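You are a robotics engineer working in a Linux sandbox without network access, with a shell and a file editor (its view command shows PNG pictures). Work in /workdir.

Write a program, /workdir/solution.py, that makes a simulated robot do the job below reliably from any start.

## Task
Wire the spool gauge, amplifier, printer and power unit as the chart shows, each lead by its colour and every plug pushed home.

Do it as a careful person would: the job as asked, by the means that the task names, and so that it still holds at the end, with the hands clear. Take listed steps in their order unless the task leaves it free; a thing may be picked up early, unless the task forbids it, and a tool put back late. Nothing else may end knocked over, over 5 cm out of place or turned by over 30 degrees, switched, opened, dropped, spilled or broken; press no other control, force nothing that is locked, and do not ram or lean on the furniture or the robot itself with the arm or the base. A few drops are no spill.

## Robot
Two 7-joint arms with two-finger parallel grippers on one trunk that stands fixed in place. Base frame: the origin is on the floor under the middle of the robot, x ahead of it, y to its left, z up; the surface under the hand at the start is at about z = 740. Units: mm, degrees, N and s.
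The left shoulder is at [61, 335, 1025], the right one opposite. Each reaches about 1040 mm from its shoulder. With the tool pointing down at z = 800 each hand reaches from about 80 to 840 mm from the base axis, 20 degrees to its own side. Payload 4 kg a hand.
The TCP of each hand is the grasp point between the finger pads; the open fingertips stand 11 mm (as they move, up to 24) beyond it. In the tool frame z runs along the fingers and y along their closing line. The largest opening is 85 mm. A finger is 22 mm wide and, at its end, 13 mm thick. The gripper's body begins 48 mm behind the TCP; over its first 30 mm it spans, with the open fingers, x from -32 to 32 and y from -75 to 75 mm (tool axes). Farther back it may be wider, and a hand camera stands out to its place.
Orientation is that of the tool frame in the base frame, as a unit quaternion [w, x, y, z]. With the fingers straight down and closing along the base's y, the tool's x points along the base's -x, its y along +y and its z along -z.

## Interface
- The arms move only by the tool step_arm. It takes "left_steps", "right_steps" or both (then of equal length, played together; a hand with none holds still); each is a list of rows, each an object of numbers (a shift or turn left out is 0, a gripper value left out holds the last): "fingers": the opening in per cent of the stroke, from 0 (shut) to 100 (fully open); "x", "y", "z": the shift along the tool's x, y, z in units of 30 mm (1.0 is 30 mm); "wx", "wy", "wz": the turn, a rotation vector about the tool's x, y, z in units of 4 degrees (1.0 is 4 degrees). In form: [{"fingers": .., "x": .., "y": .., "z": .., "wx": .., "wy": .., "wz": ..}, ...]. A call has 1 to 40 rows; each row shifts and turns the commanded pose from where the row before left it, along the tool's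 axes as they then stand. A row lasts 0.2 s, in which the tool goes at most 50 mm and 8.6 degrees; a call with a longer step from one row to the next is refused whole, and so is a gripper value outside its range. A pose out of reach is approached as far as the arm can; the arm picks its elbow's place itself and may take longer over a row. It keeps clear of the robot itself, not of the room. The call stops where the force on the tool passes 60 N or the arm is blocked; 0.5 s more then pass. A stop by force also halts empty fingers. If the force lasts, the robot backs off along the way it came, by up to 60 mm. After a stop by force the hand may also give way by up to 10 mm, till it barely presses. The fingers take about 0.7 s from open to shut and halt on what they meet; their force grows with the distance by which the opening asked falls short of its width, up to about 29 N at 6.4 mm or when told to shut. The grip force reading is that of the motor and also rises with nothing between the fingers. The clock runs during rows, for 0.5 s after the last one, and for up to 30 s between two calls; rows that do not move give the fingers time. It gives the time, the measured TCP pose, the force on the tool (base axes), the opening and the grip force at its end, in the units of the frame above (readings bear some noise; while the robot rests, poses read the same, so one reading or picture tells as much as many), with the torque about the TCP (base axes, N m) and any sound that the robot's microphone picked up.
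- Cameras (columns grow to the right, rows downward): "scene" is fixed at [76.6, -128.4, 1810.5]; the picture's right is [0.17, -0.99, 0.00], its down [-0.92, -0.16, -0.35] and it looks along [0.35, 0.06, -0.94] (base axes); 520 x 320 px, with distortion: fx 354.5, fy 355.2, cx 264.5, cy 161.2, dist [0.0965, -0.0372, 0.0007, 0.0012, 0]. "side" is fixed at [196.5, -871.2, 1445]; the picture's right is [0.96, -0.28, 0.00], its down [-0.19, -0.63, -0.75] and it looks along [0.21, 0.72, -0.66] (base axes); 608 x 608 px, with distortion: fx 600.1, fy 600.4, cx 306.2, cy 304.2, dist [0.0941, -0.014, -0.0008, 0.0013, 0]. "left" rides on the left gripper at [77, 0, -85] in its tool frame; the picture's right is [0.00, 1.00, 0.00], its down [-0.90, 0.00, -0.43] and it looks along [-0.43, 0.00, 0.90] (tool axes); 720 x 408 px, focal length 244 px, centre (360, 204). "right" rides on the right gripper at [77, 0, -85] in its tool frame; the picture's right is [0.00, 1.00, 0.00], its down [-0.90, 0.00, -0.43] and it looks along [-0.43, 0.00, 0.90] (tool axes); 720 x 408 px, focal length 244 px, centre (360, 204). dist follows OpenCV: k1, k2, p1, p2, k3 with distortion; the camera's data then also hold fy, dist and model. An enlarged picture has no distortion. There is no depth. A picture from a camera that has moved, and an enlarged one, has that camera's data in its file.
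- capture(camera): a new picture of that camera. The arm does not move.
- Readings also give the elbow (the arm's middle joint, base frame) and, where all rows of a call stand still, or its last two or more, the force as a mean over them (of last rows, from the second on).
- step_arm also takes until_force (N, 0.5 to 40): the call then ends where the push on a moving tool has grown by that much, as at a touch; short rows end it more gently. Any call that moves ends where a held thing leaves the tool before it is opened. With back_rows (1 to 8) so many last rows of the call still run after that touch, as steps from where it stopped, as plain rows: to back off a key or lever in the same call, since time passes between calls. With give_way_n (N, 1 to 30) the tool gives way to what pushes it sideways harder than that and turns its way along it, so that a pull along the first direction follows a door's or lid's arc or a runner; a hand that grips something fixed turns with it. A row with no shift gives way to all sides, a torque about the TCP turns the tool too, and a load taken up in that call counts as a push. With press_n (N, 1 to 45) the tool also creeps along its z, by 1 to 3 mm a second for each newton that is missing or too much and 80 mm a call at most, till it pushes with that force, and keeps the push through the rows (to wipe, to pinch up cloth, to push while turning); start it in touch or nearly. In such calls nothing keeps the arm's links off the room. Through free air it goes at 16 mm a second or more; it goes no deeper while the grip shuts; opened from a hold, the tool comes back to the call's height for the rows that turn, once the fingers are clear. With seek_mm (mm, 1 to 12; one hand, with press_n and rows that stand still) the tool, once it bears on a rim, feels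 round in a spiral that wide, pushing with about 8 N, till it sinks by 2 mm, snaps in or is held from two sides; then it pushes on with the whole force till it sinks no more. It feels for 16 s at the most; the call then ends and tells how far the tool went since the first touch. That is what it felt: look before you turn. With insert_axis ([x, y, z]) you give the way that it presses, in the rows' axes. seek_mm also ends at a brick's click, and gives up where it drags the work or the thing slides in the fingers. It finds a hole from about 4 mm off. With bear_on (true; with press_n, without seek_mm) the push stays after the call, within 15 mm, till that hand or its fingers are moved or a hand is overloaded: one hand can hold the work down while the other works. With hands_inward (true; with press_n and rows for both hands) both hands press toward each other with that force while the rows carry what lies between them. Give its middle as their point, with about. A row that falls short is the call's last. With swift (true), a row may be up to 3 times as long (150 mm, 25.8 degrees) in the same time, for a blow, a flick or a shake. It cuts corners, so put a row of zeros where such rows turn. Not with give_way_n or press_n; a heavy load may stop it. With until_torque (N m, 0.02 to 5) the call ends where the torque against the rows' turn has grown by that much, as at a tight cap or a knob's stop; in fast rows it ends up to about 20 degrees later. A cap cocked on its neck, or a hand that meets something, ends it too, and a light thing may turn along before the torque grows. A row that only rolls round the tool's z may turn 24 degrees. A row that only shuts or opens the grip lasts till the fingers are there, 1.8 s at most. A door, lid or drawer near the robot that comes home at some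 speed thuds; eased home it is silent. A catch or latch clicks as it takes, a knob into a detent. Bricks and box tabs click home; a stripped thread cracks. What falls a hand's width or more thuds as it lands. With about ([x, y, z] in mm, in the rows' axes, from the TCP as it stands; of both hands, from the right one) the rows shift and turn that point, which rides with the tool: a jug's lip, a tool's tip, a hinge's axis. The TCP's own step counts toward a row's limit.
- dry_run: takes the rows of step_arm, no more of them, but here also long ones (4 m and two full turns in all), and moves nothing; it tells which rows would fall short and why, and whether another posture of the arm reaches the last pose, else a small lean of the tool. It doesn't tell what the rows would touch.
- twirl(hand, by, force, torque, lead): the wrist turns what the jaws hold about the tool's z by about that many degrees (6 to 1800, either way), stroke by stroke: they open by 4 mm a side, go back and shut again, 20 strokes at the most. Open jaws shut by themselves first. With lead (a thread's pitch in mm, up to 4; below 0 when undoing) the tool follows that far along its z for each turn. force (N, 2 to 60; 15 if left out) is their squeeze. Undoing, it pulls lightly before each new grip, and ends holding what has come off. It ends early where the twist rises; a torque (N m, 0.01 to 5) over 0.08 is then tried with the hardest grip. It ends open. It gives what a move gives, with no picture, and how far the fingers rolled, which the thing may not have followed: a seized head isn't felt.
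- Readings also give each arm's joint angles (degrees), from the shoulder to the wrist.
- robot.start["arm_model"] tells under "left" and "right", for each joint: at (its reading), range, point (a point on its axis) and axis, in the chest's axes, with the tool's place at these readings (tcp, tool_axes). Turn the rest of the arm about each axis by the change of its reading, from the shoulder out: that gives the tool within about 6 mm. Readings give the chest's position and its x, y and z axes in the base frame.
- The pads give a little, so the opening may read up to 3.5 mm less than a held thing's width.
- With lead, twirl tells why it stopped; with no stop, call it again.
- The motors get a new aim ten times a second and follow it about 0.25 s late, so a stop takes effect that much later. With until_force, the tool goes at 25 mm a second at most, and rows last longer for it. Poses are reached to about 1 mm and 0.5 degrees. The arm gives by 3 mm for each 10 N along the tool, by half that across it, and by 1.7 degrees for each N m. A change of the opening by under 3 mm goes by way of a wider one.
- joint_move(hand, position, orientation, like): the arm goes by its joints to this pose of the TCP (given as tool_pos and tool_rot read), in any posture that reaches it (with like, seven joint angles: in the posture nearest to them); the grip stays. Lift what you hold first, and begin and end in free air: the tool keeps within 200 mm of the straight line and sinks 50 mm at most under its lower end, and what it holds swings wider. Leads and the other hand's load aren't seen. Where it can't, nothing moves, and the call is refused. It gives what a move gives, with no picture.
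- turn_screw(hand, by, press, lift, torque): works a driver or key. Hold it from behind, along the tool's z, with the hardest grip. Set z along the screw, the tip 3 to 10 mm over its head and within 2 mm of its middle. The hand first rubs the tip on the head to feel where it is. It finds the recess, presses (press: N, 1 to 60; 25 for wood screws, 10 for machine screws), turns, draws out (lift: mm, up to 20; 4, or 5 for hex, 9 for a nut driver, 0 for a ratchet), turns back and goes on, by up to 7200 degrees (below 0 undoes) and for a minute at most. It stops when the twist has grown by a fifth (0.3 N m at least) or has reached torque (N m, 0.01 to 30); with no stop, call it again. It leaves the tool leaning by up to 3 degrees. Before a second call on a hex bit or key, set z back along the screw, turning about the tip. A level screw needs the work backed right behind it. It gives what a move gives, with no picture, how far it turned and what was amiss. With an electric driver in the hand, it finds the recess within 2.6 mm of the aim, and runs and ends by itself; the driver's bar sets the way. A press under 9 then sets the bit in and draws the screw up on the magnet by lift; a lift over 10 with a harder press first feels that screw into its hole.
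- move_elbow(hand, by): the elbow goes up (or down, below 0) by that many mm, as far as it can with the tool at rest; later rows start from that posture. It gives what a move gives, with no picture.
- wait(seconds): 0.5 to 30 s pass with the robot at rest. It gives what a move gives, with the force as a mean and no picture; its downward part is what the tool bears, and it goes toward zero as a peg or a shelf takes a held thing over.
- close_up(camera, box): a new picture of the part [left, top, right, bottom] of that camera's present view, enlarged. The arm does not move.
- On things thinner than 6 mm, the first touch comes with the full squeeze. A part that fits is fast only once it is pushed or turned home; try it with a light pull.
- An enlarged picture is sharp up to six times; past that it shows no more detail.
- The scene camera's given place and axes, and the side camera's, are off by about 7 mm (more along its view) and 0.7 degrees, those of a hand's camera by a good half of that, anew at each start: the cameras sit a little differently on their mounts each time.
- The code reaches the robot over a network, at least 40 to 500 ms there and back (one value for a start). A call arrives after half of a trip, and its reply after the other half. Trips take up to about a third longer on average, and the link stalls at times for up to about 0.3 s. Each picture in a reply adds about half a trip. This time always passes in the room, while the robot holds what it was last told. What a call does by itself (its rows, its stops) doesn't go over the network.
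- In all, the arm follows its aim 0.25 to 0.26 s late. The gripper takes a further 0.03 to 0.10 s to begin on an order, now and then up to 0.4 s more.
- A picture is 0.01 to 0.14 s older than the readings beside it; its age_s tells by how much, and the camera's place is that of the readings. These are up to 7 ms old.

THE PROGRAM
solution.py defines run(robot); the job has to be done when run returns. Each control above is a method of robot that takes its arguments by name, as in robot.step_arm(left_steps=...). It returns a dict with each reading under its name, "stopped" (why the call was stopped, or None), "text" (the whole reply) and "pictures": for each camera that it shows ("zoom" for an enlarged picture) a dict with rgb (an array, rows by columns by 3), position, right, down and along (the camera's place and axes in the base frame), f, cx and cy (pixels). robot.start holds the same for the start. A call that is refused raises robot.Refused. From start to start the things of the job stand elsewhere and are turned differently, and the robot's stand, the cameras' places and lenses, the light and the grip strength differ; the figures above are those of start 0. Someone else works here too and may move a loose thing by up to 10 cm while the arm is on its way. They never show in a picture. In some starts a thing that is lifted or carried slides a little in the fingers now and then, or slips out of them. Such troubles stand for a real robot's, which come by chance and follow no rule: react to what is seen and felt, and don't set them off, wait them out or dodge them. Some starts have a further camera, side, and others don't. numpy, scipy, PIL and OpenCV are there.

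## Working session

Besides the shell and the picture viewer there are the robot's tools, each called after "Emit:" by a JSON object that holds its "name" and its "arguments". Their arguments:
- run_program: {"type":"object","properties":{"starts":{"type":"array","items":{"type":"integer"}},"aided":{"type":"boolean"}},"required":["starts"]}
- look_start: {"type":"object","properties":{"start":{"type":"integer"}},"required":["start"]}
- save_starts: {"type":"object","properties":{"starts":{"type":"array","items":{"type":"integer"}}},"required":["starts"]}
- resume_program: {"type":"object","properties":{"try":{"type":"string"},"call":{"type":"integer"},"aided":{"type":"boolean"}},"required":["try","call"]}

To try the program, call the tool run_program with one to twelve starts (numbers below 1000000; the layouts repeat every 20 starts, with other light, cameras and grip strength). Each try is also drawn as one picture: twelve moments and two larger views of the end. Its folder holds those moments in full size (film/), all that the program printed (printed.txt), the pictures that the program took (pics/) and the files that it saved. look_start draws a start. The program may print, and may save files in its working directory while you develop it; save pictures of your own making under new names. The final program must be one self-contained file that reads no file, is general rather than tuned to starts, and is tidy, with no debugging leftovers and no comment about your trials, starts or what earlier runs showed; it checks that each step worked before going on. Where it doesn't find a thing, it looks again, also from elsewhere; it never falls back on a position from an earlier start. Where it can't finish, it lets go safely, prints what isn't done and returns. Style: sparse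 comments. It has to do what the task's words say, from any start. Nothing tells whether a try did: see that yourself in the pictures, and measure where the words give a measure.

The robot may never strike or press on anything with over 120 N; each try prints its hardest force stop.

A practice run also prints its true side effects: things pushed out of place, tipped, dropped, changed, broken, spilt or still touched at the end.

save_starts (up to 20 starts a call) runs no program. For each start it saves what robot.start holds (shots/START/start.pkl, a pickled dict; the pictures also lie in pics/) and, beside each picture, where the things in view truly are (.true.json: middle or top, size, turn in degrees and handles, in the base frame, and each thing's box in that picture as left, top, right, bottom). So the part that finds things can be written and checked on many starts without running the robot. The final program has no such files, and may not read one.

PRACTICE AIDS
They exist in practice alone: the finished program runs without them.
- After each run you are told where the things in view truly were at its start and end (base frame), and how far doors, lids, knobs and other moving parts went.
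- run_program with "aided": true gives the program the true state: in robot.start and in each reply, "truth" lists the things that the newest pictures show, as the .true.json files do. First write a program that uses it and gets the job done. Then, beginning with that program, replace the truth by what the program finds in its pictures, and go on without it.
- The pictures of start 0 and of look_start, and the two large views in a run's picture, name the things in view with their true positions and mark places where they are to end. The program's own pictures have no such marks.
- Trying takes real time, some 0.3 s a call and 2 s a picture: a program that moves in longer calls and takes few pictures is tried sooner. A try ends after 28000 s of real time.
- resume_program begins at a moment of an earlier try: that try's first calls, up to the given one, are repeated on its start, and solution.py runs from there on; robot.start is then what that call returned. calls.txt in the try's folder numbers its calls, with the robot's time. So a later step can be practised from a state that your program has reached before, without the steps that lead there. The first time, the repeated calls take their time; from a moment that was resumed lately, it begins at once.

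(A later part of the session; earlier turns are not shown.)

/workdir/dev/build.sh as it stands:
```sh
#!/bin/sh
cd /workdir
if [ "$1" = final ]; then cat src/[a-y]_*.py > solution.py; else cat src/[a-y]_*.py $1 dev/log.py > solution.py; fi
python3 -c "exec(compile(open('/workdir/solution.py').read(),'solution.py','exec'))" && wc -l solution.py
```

View /workdir/v/blacks.png

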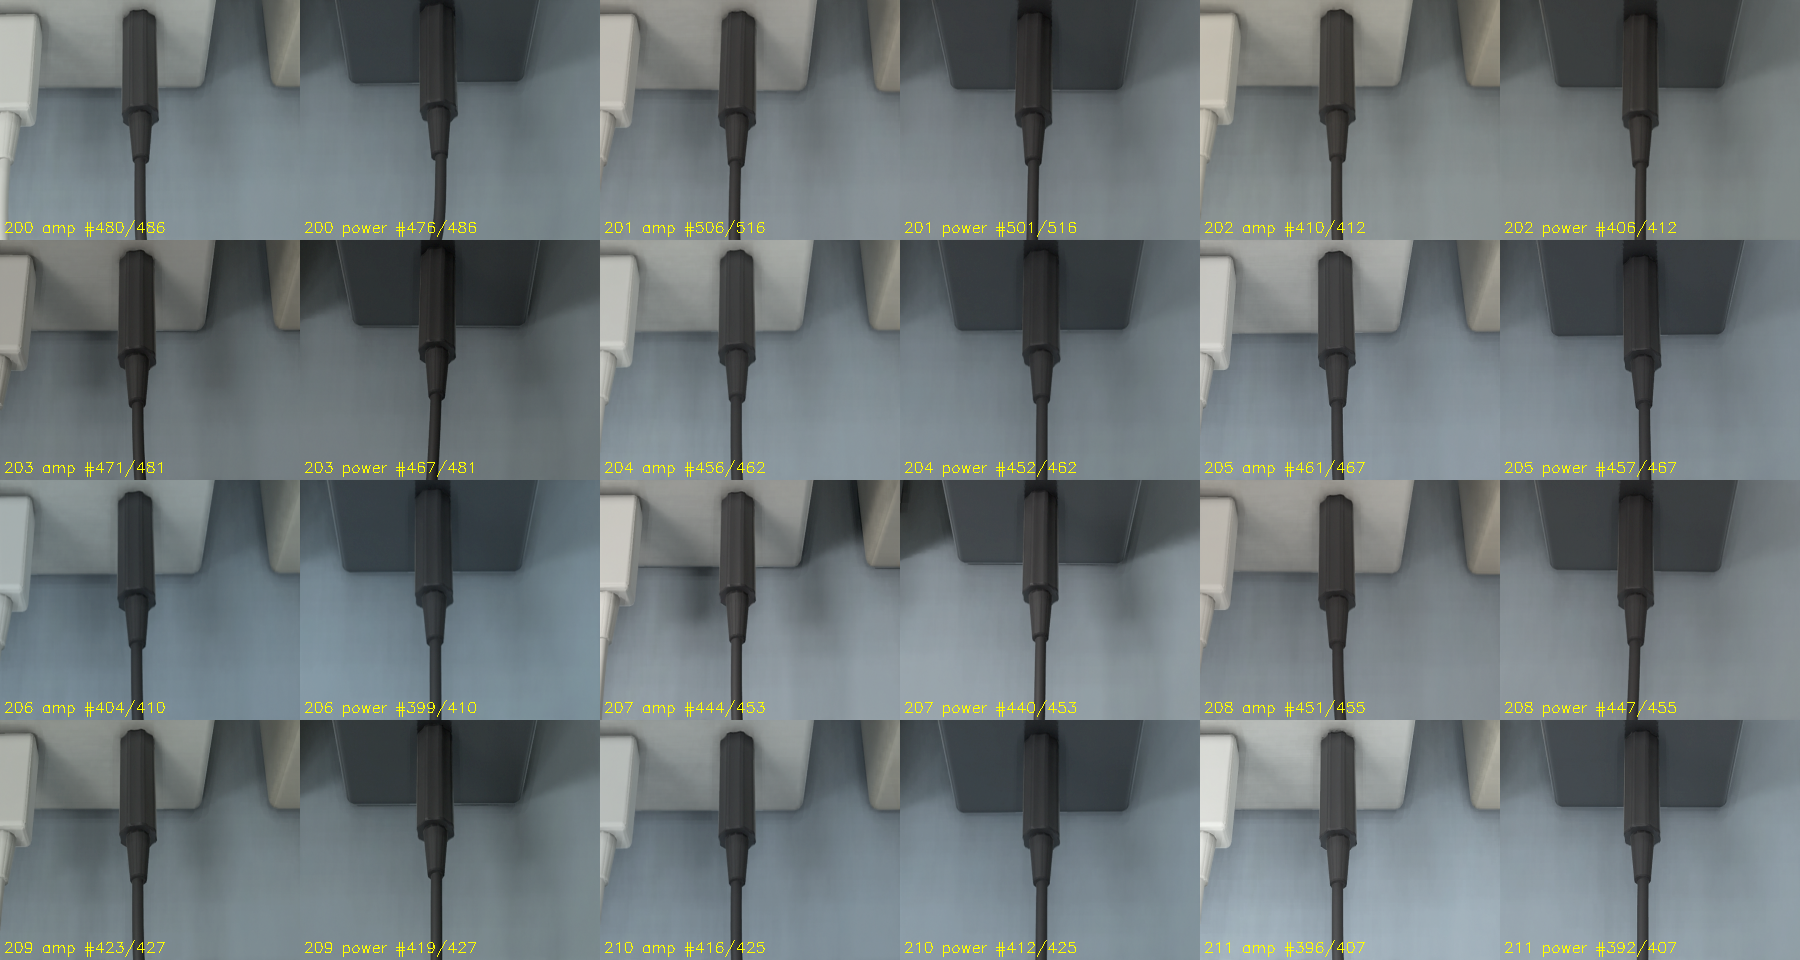

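Emit:
{"name": "run_program", "arguments": {"starts": [212,213,214,215,216,217,218,219,220,223,225,234], "aided": false}}

```text
start 212: the program ran to its end; ended at 754 s after 390 calls; force stops 0; side effects: none; picture: runs/017_start212/film.png
truly, at the start (base frame, mm): red lead middle [645.0, 112.0, 743.0]; red plug middle [651.0, 387.0, 747.0], turned -2.0 degrees; red plug middle [633.0, -162.0, 747.0], turned 178.0 degrees; yellow lead middle [481.0, -25.0, 743.0]; yellow plug middle [461.0, 249.0, 747.0], turned 5.0 degrees; yellow plug middle [506.0, -298.0, 747.0], turned -175.0 degrees; green lead middle [558.0, 81.0, 743.0]; green plug middle [604.0, 352.0, 747.0], turned -10.0 degrees; green plug middle [508.0, -189.0, 747.0], turned 170.0 degrees; blue lead middle [394.0, -196.0, 743.0]; blue plug middle [384.0, 79.0, 747.0], turned 2.0 degrees; blue plug middle [399.0, -470.0, 747.0], turned -178.0 degrees; white lead middle [473.0, -191.0, 743.0]; white plug middle [466.0, 42.0, 746.0], turned 2.0 degrees; white plug middle [480.0, -424.0, 746.0], turned -178.0 degrees; black lead middle [612.0, -302.0, 743.0]
truly, at the end (base frame, mm): red lead middle [545.0, 153.0, 758.0]; red plug middle [674.0, 297.0, 781.0], turned -90.0 degrees; red plug middle [674.0, 17.0, 781.0], turned -91.0 degrees; yellow lead middle [555.0, 81.0, 761.0]; yellow plug middle [674.0, 249.0, 781.0], turned -91.0 degrees; yellow plug middle [674.0, -79.0, 780.0], turned -90.0 degrees; green lead middle [534.0, 137.0, 757.0]; green plug middle [674.0, 201.0, 781.0], turned -89.0 degrees; green plug middle [674.0, 65.0, 781.0], turned -91.0 degrees; blue lead middle [535.0, 52.0, 760.0]; blue plug middle [674.0, 153.0, 781.0], turned -89.0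 degrees; blue plug middle [674.0, -31.0, 780.0], turned -90.0 degrees; white lead middle [554.0, -210.0, 762.0]; white plug middle [673.0, -127.0, 781.0], turned -90.0 degrees; white plug middle [673.0, -285.0, 781.0], turned -90.0 degrees; black lead middle [563.0, -294.0, 760.0]

start 213: the program ran to its end; ended at 677 s after 370 calls; force stops 0; side effects: none; picture: runs/017_start213/film.png
truly, at the start (base frame, mm): red lead middle [584.0, 76.0, 743.0]; red plug middle [583.0, 350.0, 747.0], turned 0.0 degrees; red plug middle [579.0, -199.0, 747.0], turned 180.0 degrees; yellow lead middle [350.0, -52.0, 743.0]; yellow plug middle [326.0, 221.0, 747.0], turned 5.0 degrees; yellow plug middle [379.0, -325.0, 747.0], turned -175.0 degrees; green lead middle [497.0, -104.0, 744.0]; green plug middle [455.0, 165.0, 747.0], turned 9.0 degrees; green plug middle [532.0, -375.0, 747.0], turned -173.0 degrees; blue lead middle [335.0, -217.0, 743.0]; blue plug middle [324.0, 57.0, 747.0], turned 2.0 degrees; blue plug middle [341.0, -492.0, 747.0], turned -178.0 degrees; white lead middle [438.0, -198.0, 743.0]; white plug middle [427.0, 35.0, 746.0], turned 3.0 degrees; white plug middle [448.0, -431.0, 746.0], turned -177.0 degrees; black lead middle [494.0, -233.0, 744.0]
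truly, at the end (base frame, mm): red lead middle [495.0, 102.0, 758.0]; red plug middle [624.0, 247.0, 781.0], turned -89.0 degrees; red plug middle [624.0, -33.0, 781.0], turned -91.0 degrees; yellow lead middle [504.0, 32.0, 764.0]; yellow plug middle [624.0, 199.0, 781.0], turned -91.0 degrees; yellow plug middle [624.0, -129.0, 780.0], turned -90.0 degrees; green lead middle [483.0, 94.0, 758.0]; green plug middle [624.0, 151.0, 780.0], turned -90.0 degrees; green plug middle [624.0, 15.0, 781.0], turned -91.0 degrees; blue lead middle [485.0, 13.0, 758.0]; blue plug middle [624.0, 103.0, 780.0], turned -90.0 degrees; blue plug middle [624.0, -81.0, 781.0], turned -91.0 degrees; white lead middle [504.0, -260.0, 762.0]; white plug middle [623.0, -177.0, 781.0], turned -90.0 degrees; white plug middle [623.0, -335.0, 781.0], turned -90.0 degrees; black lead middle [512.0, -344.0, 761.0]

start 214: the program ran to its end; ended at 933 s after 463 calls; force stops 0; side effects: none; picture: runs/017_start214/film.png
truly, at the start (base frame, mm): red lead middle [551.0, -22.0, 744.0]; red plug middle [518.0, 250.0, 747.0], turned 5.0 degrees; red plug middle [622.0, -283.0, 748.0], turned -149.0 degrees; yellow lead middle [425.0, -94.0, 743.0]; yellow plug middle [494.0, 172.0, 747.0], turned -14.0 degrees; yellow plug middle [362.0, -361.0, 748.0], turned 170.0 degrees; green lead middle [426.0, -208.0, 743.0]; green plug middle [486.0, 60.0, 747.0], turned -13.0 degrees; green plug middle [352.0, -473.0, 747.0], turned 165.0 degrees; blue lead middle [381.0, -400.0, 744.0]; blue plug middle [335.0, -130.0, 747.0], turned 9.0 degrees; blue plug middle [423.0, -672.0, 747.0], turned -170.0 degrees; white lead middle [544.0, -391.0, 743.0]; white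 plug middle [536.0, -159.0, 746.0], turned 5.0 degrees; white plug middle [542.0, -625.0, 746.0], turned 180.0 degrees; black lead middle [528.0, -365.0, 744.0]
truly, at the end (base frame, mm): red lead middle [499.0, 7.0, 757.0]; red plug middle [624.0, 147.0, 781.0], turned -89.0 degrees; red plug middle [624.0, -133.0, 780.0], turned -90.0 degrees; yellow lead middle [503.0, -66.0, 763.0]; yellow plug middle [624.0, 99.0, 781.0], turned 96.0 degrees; yellow plug middle [624.0, -229.0, 781.0], turned 89.0 degrees; green lead middle [483.0, -27.0, 760.0]; green plug middle [624.0, 51.0, 781.0], turned -88.0 degrees; green plug middle [624.0, -85.0, 781.0], turned -91.0 degrees; blue lead middle [500.0, -64.0, 761.0]; blue plug middle [624.0, 3.0, 781.0], turned 94.0 degrees; blue plug middle [624.0, -181.0, 780.0], turned 87.0 degrees; white lead middle [507.0, -370.0, 761.0]; white plug middle [623.0, -277.0, 781.0], turned -90.0 degrees; white plug middle [623.0, -435.0, 781.0], turned -89.0 degrees; black lead middle [511.0, -442.0, 764.0]

start 215: the program ran to its end; ended at 677 s after 392 calls; force stops 0; side effects: none; picture: runs/017_start215/film.png
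truly, at the start (base frame, mm): red lead middle [496.0, 31.0, 743.0]; red plug middle [509.0, 305.0, 747.0], turned -3.0 degrees; red plug middle [478.0, -243.0, 747.0], turned 177.0 degrees; yellow lead middle [301.0, -54.0, 743.0]; yellow plug middle [297.0, 221.0, 747.0], turned 1.0 degrees; yellow plug middle [310.0, -328.0, 747.0], turned -179.0 degrees; green lead middle [434.0, 96.0, 743.0]; green plug middle [444.0, 370.0, 747.0], turned -3.0 degrees; green plug middle [419.0, -178.0, 747.0], turned 177.0 degrees; blue lead middle [346.0, -162.0, 743.0]; blue plug middle [376.0, 109.0, 747.0], turned 3.0 degrees; blue plug middle [312.0, -433.0, 747.0], turned 175.0 degrees; white lead middle [336.0, -272.0, 744.0]; white plug middle [312.0, -43.0, 749.0], turned 18.0 degrees; white plug middle [320.0, -504.0, 746.0], turned 172.0 degrees; black lead middle [499.0, -161.0, 743.0]
truly, at the end (base frame, mm): red lead middle [445.0, 102.0, 756.0]; red plug middle [574.0, 247.0, 780.0], turned -90.0 degrees; red plug middle [574.0, -33.0, 780.0], turned -91.0 degrees; yellow lead middle [454.0, 31.0, 762.0]; yellow plug middle [574.0, 199.0, 780.0], turned -90.0 degrees; yellow plug middle [575.0, -129.0, 780.0], turned -90.0 degrees; green lead middle [433.0, 92.0, 757.0]; green plug middle [574.0, 151.0, 780.0], turned -90.0 degrees; green plug middle [574.0, 15.0, 780.0], turned -90.0 degrees; blue lead middle [436.0, 7.0, 757.0]; blue plug middle [574.0, 103.0, 781.0], turned -90.0 degrees; blue plug middle [574.0, -81.0, 780.0], turned -90.0 degrees; white lead middle [454.0, -259.0, 760.0]; white plug middle [573.0, -177.0, 780.0], turned -90.0 degrees; white plug middle [573.0, -335.0, 781.0], turned -90.0 degrees; black lead middle [462.0, -344.0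, 759.0]

start 216: the program ran to its end; ended at 754 s after 427 calls; force stops 0; side effects: none; picture: runs/017_start216/film.png
truly, at the start (base frame, mm): red lead middle [560.0, -24.0, 743.0]; red plug middle [580.0, 249.0, 747.0], turned -5.0 degrees; red plug middle [535.0, -298.0, 747.0], turned 175.0 degrees; yellow lead middle [310.0, -135.0, 743.0]; yellow plug middle [312.0, 140.0, 747.0], turned 0.0 degrees; yellow plug middle [312.0, -409.0, 747.0], turned 180.0 degrees; green lead middle [393.0, -197.0, 743.0]; green plug middle [365.0, 76.0, 747.0], turned 4.0 degrees; green plug middle [415.0, -471.0, 747.0], turned -175.0 degrees; blue lead middle [347.0, -263.0, 744.0]; blue plug middle [411.0, 3.0, 748.0], turned -23.0 degrees; blue plug middle [309.0, -535.0, 747.0], turned 172.0 degrees; white lead middle [437.0, -408.0, 743.0]; white plug middle [419.0, -176.0, 746.0], turned 4.0 degrees; white plug middle [455.0, -641.0, 746.0], turned -176.0 degrees; black lead middle [561.0, -300.0, 743.0]
truly, at the end (base frame, mm): red lead middle [445.0, 2.0, 757.0]; red plug middle [574.0, 147.0, 781.0], turned -89.0 degrees; red plug middle [574.0, -133.0, 781.0], turned -91.0 degrees; yellow lead middle [454.0, -68.0, 764.0]; yellow plug middle [574.0, 99.0, 781.0], turned -91.0 degrees; yellow plug middle [575.0, -229.0, 780.0], turned -90.0 degrees; green lead middle [434.0, -6.0, 758.0]; green plug middle [574.0, 51.0, 781.0], turned -90.0 degrees; green plug middle [574.0, -85.0, 781.0], turned -91.0 degrees; blue lead middle [435.0, -86.0, 758.0]; blue plug middle [574.0, 3.0, 781.0], turned -89.0 degrees; blue plug middle [574.0, -181.0, 780.0], turned -90.0 degrees; white lead middle [454.0, -362.0, 761.0]; white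 plug middle [573.0, -277.0, 781.0], turned -88.0 degrees; white plug middle [573.0, -435.0, 781.0], turned -90.0 degrees; black lead middle [463.0, -444.0, 760.0]

start 217: the program ran to its end; ended at 1243 s after 686 calls; force stops 0; side effects: none; picture: runs/017_start217/film.png
truly, at the start (base frame, mm): red lead middle [489.0, -46.0, 744.0]; red plug middle [472.0, 226.0, 747.0], turned 6.0 degrees; red plug middle [522.0, -315.0, 747.0], turned -168.0 degrees; yellow lead middle [305.0, -138.0, 743.0]; yellow plug middle [287.0, 136.0, 747.0], turned 4.0 degrees; yellow plug middle [325.0, -411.0, 747.0], turned -178.0 degrees; green lead middle [384.0, -213.0, 743.0]; green plug middle [365.0, 61.0, 747.0], turned 3.0 degrees; green plug middle [398.0, -487.0, 747.0], turned -177.0 degrees; blue lead middle [328.0, -217.0, 743.0]; blue plug middle [310.0, 57.0, 747.0], turned 3.0 degrees; blue plug middle [340.0, -491.0, 747.0], turned -180.0 degrees; white lead middle [498.0, -249.0, 743.0]; white plug middle [529.0, -19.0, 746.0], turned -4.0 degrees; white plug middle [470.0, -479.0, 746.0], turned 173.0 degrees; black lead middle [525.0, -410.0, 743.0]
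truly, at the end (base frame, mm): red lead middle [446.0, -3.0, 757.0]; red plug middle [574.0, 147.0, 780.0], turned -90.0 degrees; red plug middle [574.0, -133.0, 781.0], turned -91.0 degrees; yellow lead middle [454.0, -69.0, 763.0]; yellow plug middle [574.0, 99.0, 781.0], turned -91.0 degrees; yellow plug middle [574.0, -229.0, 780.0], turned -89.0 degrees; green lead middle [433.0, -13.0, 758.0]; green plug middle [574.0, 51.0, 781.0], turned -89.0 degrees; green plug middle [574.0, -85.0, 781.0], turned -91.0 degrees; blue lead middle [435.0, -85.0, 758.0]; blue plug middle [574.0, 3.0, 781.0], turned -89.0 degrees; blue plug middle [574.0, -181.0, 780.0], turned -91.0 degrees; white lead middle [454.0, -366.0, 762.0]; white plug middle [573.0, -277.0, 781.0], turned -90.0 degrees; white plug middle [573.0, -435.0, 781.0], turned -90.0 degrees; black lead middle [461.0, -444.0, 763.0]

start 218: the program ran to its end; ended at 682 s after 389 calls; force stops 0; side effects: none; picture: runs/017_start218/film.png
truly, at the start (base frame, mm): red lead middle [586.0, 69.0, 743.0]; red plug middle [605.0, 343.0, 747.0], turned -5.0 degrees; red plug middle [576.0, -204.0, 747.0], turned -176.0 degrees; yellow lead middle [361.0, 12.0, 743.0]; yellow plug middle [345.0, 286.0, 747.0], turned 4.0 degrees; yellow plug middle [381.0, -262.0, 747.0], turned -176.0 degrees; green lead middle [469.0, -50.0, 743.0]; green plug middle [483.0, 224.0, 747.0], turned -10.0 degrees; green plug middle [461.0, -325.0, 747.0], turned 178.0 degrees; blue lead middle [344.0, -206.0, 743.0]; blue plug middle [331.0, 68.0, 747.0], turned 2.0 degrees; blue plug middle [353.0, -481.0, 747.0], turned -178.0 degrees; white lead middle [526.0, -118.0, 743.0]; white plug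 middle [503.0, 113.0, 746.0], turned 5.0 degrees; white plug middle [583.0, -341.0, 746.0], turned -166.0 degrees; black lead middle [517.0, -154.0, 743.0]
truly, at the end (base frame, mm): red lead middle [496.0, 151.0, 757.0]; red plug middle [624.0, 297.0, 781.0], turned -89.0 degrees; red plug middle [624.0, 17.0, 781.0], turned -91.0 degrees; yellow lead middle [504.0, 82.0, 764.0]; yellow plug middle [624.0, 249.0, 780.0], turned -90.0 degrees; yellow plug middle [624.0, -79.0, 781.0], turned -89.0 degrees; green lead middle [484.0, 146.0, 757.0]; green plug middle [624.0, 201.0, 781.0], turned -89.0 degrees; green plug middle [624.0, 65.0, 780.0], turned -90.0 degrees; blue lead middle [485.0, 60.0, 757.0]; blue plug middle [624.0, 153.0, 780.0], turned -90.0 degrees; blue plug middle [624.0, -31.0, 780.0], turned -90.0 degrees; white lead middle [506.0, -216.0, 760.0]; white plug middle [623.0, -126.0, 781.0], turned -90.0 degrees; white plug middle [623.0, -285.0, 781.0], turned -90.0 degrees; black lead middle [511.0, -293.0, 762.0]

start 219: the program ran to its end; ended at 647 s after 379 calls; force stops 0; side effects: none; picture: runs/017_start219/film.png
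truly, at the start (base frame, mm): red lead middle [586.0, 100.0, 744.0]; red plug middle [614.0, 368.0, 747.0], turned 3.0 degrees; red plug middle [574.0, -170.0, 747.0], turned 180.0 degrees; yellow lead middle [439.0, 109.0, 743.0]; yellow plug middle [457.0, 383.0, 747.0], turned -3.0 degrees; yellow plug middle [425.0, -166.0, 747.0], turned 177.0 degrees; green lead middle [576.0, 217.0, 743.0]; green plug middle [532.0, 486.0, 747.0], turned 11.0 degrees; green plug middle [632.0, -49.0, 747.0], turned -172.0 degrees; blue lead middle [515.0, 13.0, 744.0]; blue plug middle [527.0, 285.0, 747.0], turned -5.0 degrees; blue plug middle [557.0, -252.0, 747.0], turned -156.0 degrees; white lead middle [521.0, -74.0, 743.0]; white plug middle [464.0, 152.0, 746.0], turned 14.0 degrees; white plug middle [583.0, -300.0, 746.0], turned -167.0 degrees; black lead middle [499.0, -132.0, 744.0]
truly, at the end (base frame, mm): red lead middle [580.0, 225.0, 756.0]; red plug middle [674.0, 347.0, 781.0], turned -89.0 degrees; red plug middle [674.0, 67.0, 781.0], turned -90.0 degrees; yellow lead middle [555.0, 132.0, 761.0]; yellow plug middle [674.0, 299.0, 781.0], turned -91.0 degrees; yellow plug middle [674.0, -29.0, 781.0], turned -90.0 degrees; green lead middle [572.0, 190.0, 756.0]; green plug middle [674.0, 251.0, 781.0], turned -85.0 degrees; green plug middle [674.0, 115.0, 780.0], turned -90.0 degrees; blue lead middle [536.0, 117.0, 756.0]; blue plug middle [674.0, 203.0, 781.0], turned -89.0 degrees; blue plug middle [674.0, 19.0, 780.0], turned -90.0 degrees; white lead middle [563.0, -159.0, 758.0]; white plug middle [673.0, -76.0, 781.0], turned -92.0 degrees; white plug middle [673.0, -235.0, 781.0], turned -89.0 degrees; black lead middle [564.0, -233.0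, 762.0]

start 220: the program ran to its end; ended at 941 s after 480 calls; force stops 0; side effects: none; picture: runs/017_start220/film.png
truly, at the start (base frame, mm): red lead middle [497.0, 36.0, 743.0]; red plug middle [491.0, 310.0, 747.0], turned 2.0 degrees; red plug middle [470.0, -236.0, 747.0], turned 165.0 degrees; yellow lead middle [326.0, -37.0, 743.0]; yellow plug middle [339.0, 237.0, 747.0], turned -2.0 degrees; yellow plug middle [318.0, -312.0, 747.0], turned 178.0 degrees; green lead middle [416.0, 35.0, 743.0]; green plug middle [417.0, 309.0, 747.0], turned -1.0 degrees; green plug middle [405.0, -240.0, 747.0], turned 176.0 degrees; blue lead middle [295.0, -218.0, 743.0]; blue plug middle [280.0, 56.0, 747.0], turned 2.0 degrees; blue plug middle [304.0, -493.0, 747.0], turned -178.0 degrees; white lead middle [493.0, -313.0, 743.0]; white plug middle [534.0, -84.0, 746.0], turned -9.0 degrees; white plug middle [450.0, -542.0, 746.0], turned 170.0 degrees; black lead middle [407.0, -114.0, 744.0]
truly, at the end (base frame, mm): red lead middle [446.0, 105.0, 755.0]; red plug middle [574.0, 247.0, 780.0], turned -90.0 degrees; red plug middle [574.0, -33.0, 781.0], turned -91.0 degrees; yellow lead middle [455.0, 31.0, 761.0]; yellow plug middle [574.0, 199.0, 781.0], turned -91.0 degrees; yellow plug middle [574.0, -129.0, 781.0], turned -89.0 degrees; green lead middle [434.0, 92.0, 756.0]; green plug middle [574.0, 151.0, 780.0], turned -90.0 degrees; green plug middle [574.0, 15.0, 781.0], turned -91.0 degrees; blue lead middle [435.0, 3.0, 759.0]; blue plug middle [574.0, 103.0, 781.0], turned -89.0 degrees; blue plug middle [574.0, -81.0, 780.0], turned -90.0 degrees; white lead middle [467.0, -290.0, 757.0]; white plug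 middle [573.0, -176.0, 780.0], turned -91.0 degrees; white plug middle [573.0, -335.0, 781.0], turned -90.0 degrees; black lead middle [468.0, -323.0, 759.0]

start 223: the program ran to its end; ended at 791 s after 398 calls; force stops 0; side effects: none; picture: runs/017_start223/film.png
truly, at the start (base frame, mm): red lead middle [587.0, -135.0, 743.0]; red plug middle [608.0, 139.0, 747.0], turned -5.0 degrees; red plug middle [563.0, -408.0, 747.0], turned 175.0 degrees; yellow lead middle [374.0, -13.0, 743.0]; yellow plug middle [360.0, 261.0, 747.0], turned 3.0 degrees; yellow plug middle [376.0, -288.0, 747.0], turned 178.0 degrees; green lead middle [528.0, 29.0, 743.0]; green plug middle [468.0, 296.0, 747.0], turned 12.0 degrees; green plug middle [585.0, -240.0, 748.0], turned -165.0 degrees; blue lead middle [430.0, -213.0, 744.0]; blue plug middle [491.0, 50.0, 747.0], turned -2.0 degrees; blue plug middle [350.0, -474.0, 747.0], turned 165.0 degrees; white lead middle [442.0, -223.0, 743.0]; white plug middle [430.0, 7.0, 746.0], turned -12.0 degrees; white plug middle [439.0, -455.0, 746.0], turned 174.0 degrees; black lead middle [541.0, -292.0, 744.0]
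truly, at the end (base frame, mm): red lead middle [496.0, 57.0, 758.0]; red plug middle [624.0, 197.0, 781.0], turned -89.0 degrees; red plug middle [624.0, -83.0, 781.0], turned -91.0 degrees; yellow lead middle [503.0, -20.0, 764.0]; yellow plug middle [624.0, 149.0, 781.0], turned -89.0 degrees; yellow plug middle [624.0, -179.0, 781.0], turned -91.0 degrees; green lead middle [484.0, 40.0, 760.0]; green plug middle [624.0, 101.0, 781.0], turned -94.0 degrees; green plug middle [624.0, -35.0, 780.0], turned 88.0 degrees; blue lead middle [486.0, -49.0, 758.0]; blue plug middle [624.0, 53.0, 781.0], turned -89.0 degrees; blue plug middle [624.0, -131.0, 781.0], turned -91.0 degrees; white lead middle [504.0, -310.0, 761.0]; white plug middle [623.0, -227.0, 781.0], turned -90.0 degrees; white plug middle [623.0, -385.0, 781.0], turned -90.0 degrees; black lead middle [512.0, -394.0, 761.0]

start 225: the program ran to its end; ended at 873 s after 428 calls; force stops 0; side effects: none; picture: runs/017_start225/film.png
truly, at the start (base frame, mm): red lead middle [544.0, 88.0, 744.0]; red plug middle [587.0, 359.0, 747.0], turned -9.0 degrees; red plug middle [493.0, -181.0, 748.0], turned 174.0 degrees; yellow lead middle [298.0, 10.0, 743.0]; yellow plug middle [291.0, 283.0, 747.0], turned 2.0 degrees; yellow plug middle [322.0, -261.0, 747.0], turned -171.0 degrees; green lead middle [513.0, 92.0, 743.0]; green plug middle [459.0, 361.0, 747.0], turned 11.0 degrees; green plug middle [562.0, -179.0, 747.0], turned -169.0 degrees; blue lead middle [313.0, -223.0, 743.0]; blue plug middle [291.0, 46.0, 747.0], turned 17.0 degrees; blue plug middle [314.0, -496.0, 747.0], turned -178.0 degrees; white lead middle [380.0, -256.0, 743.0]; white plug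 middle [370.0, -22.0, 746.0], turned 2.0 degrees; white plug middle [389.0, -489.0, 746.0], turned -178.0 degrees; black lead middle [504.0, -128.0, 743.0]
truly, at the end (base frame, mm): red lead middle [446.0, 107.0, 757.0]; red plug middle [574.0, 247.0, 781.0], turned -89.0 degrees; red plug middle [574.0, -33.0, 781.0], turned -91.0 degrees; yellow lead middle [454.0, 32.0, 763.0]; yellow plug middle [574.0, 199.0, 780.0], turned -90.0 degrees; yellow plug middle [574.0, -129.0, 780.0], turned -89.0 degrees; green lead middle [436.0, 106.0, 760.0]; green plug middle [574.0, 151.0, 780.0], turned 89.0 degrees; green plug middle [574.0, 15.0, 781.0], turned 94.0 degrees; blue lead middle [436.0, 14.0, 757.0]; blue plug middle [574.0, 103.0, 780.0], turned -90.0 degrees; blue plug middle [574.0, -81.0, 780.0], turned -90.0 degrees; white lead middle [454.0, -260.0, 761.0]; white plug middle [573.0, -177.0, 781.0], turned -90.0 degrees; white plug middle [573.0, -335.0, 781.0], turned -90.0 degrees; black lead middle [463.0, -344.0, 760.0]

start 234: the program ran to its end; ended at 863 s after 442 calls; force stops 0; side effects: none; picture: runs/017_start234/film.png
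truly, at the start (base frame, mm): red lead middle [551.0, -23.0, 744.0]; red plug middle [518.0, 250.0, 747.0], turned 5.0 degrees; red plug middle [622.0, -283.0, 748.0], turned -149.0 degrees; yellow lead middle [425.0, -94.0, 743.0]; yellow plug middle [494.0, 172.0, 747.0], turned -14.0 degrees; yellow plug middle [361.0, -361.0, 748.0], turned 170.0 degrees; green lead middle [426.0, -208.0, 743.0]; green plug middle [486.0, 60.0, 747.0], turned -13.0 degrees; green plug middle [352.0, -473.0, 747.0], turned 165.0 degrees; blue lead middle [381.0, -400.0, 744.0]; blue plug middle [335.0, -130.0, 747.0], turned 9.0 degrees; blue plug middle [423.0, -672.0, 747.0], turned -170.0 degrees; white lead middle [544.0, -392.0, 743.0]; white plug middle [536.0, -159.0, 746.0], turned 5.0 degrees; white plug middle [542.0, -625.0, 746.0], turned 180.0 degrees; black lead middle [528.0, -366.0, 744.0]
truly, at the end (base frame, mm): red lead middle [497.0, 3.0, 756.0]; red plug middle [624.0, 147.0, 781.0], turned -89.0 degrees; red plug middle [624.0, -133.0, 780.0], turned -90.0 degrees; yellow lead middle [504.0, -73.0, 762.0]; yellow plug middle [624.0, 99.0, 780.0], turned -90.0 degrees; yellow plug middle [624.0, -229.0, 781.0], turned -91.0 degrees; green lead middle [483.0, -18.0, 758.0]; green plug middle [624.0, 51.0, 781.0], turned -89.0 degrees; green plug middle [624.0, -85.0, 780.0], turned -90.0 degrees; blue lead middle [498.0, -111.0, 755.0]; blue plug middle [624.0, 3.0, 780.0], turned -90.0 degrees; blue plug middle [624.0, -181.0, 780.0], turned -89.0 degrees; white lead middle [507.0, -370.0, 760.0]; white plug middle [623.0, -277.0, 780.0], turned -90.0 degrees; white plug middle [623.0, -435.0, 781.0], turned -90.0 degrees; black lead middle [511.0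, -443.0, 762.0]
```

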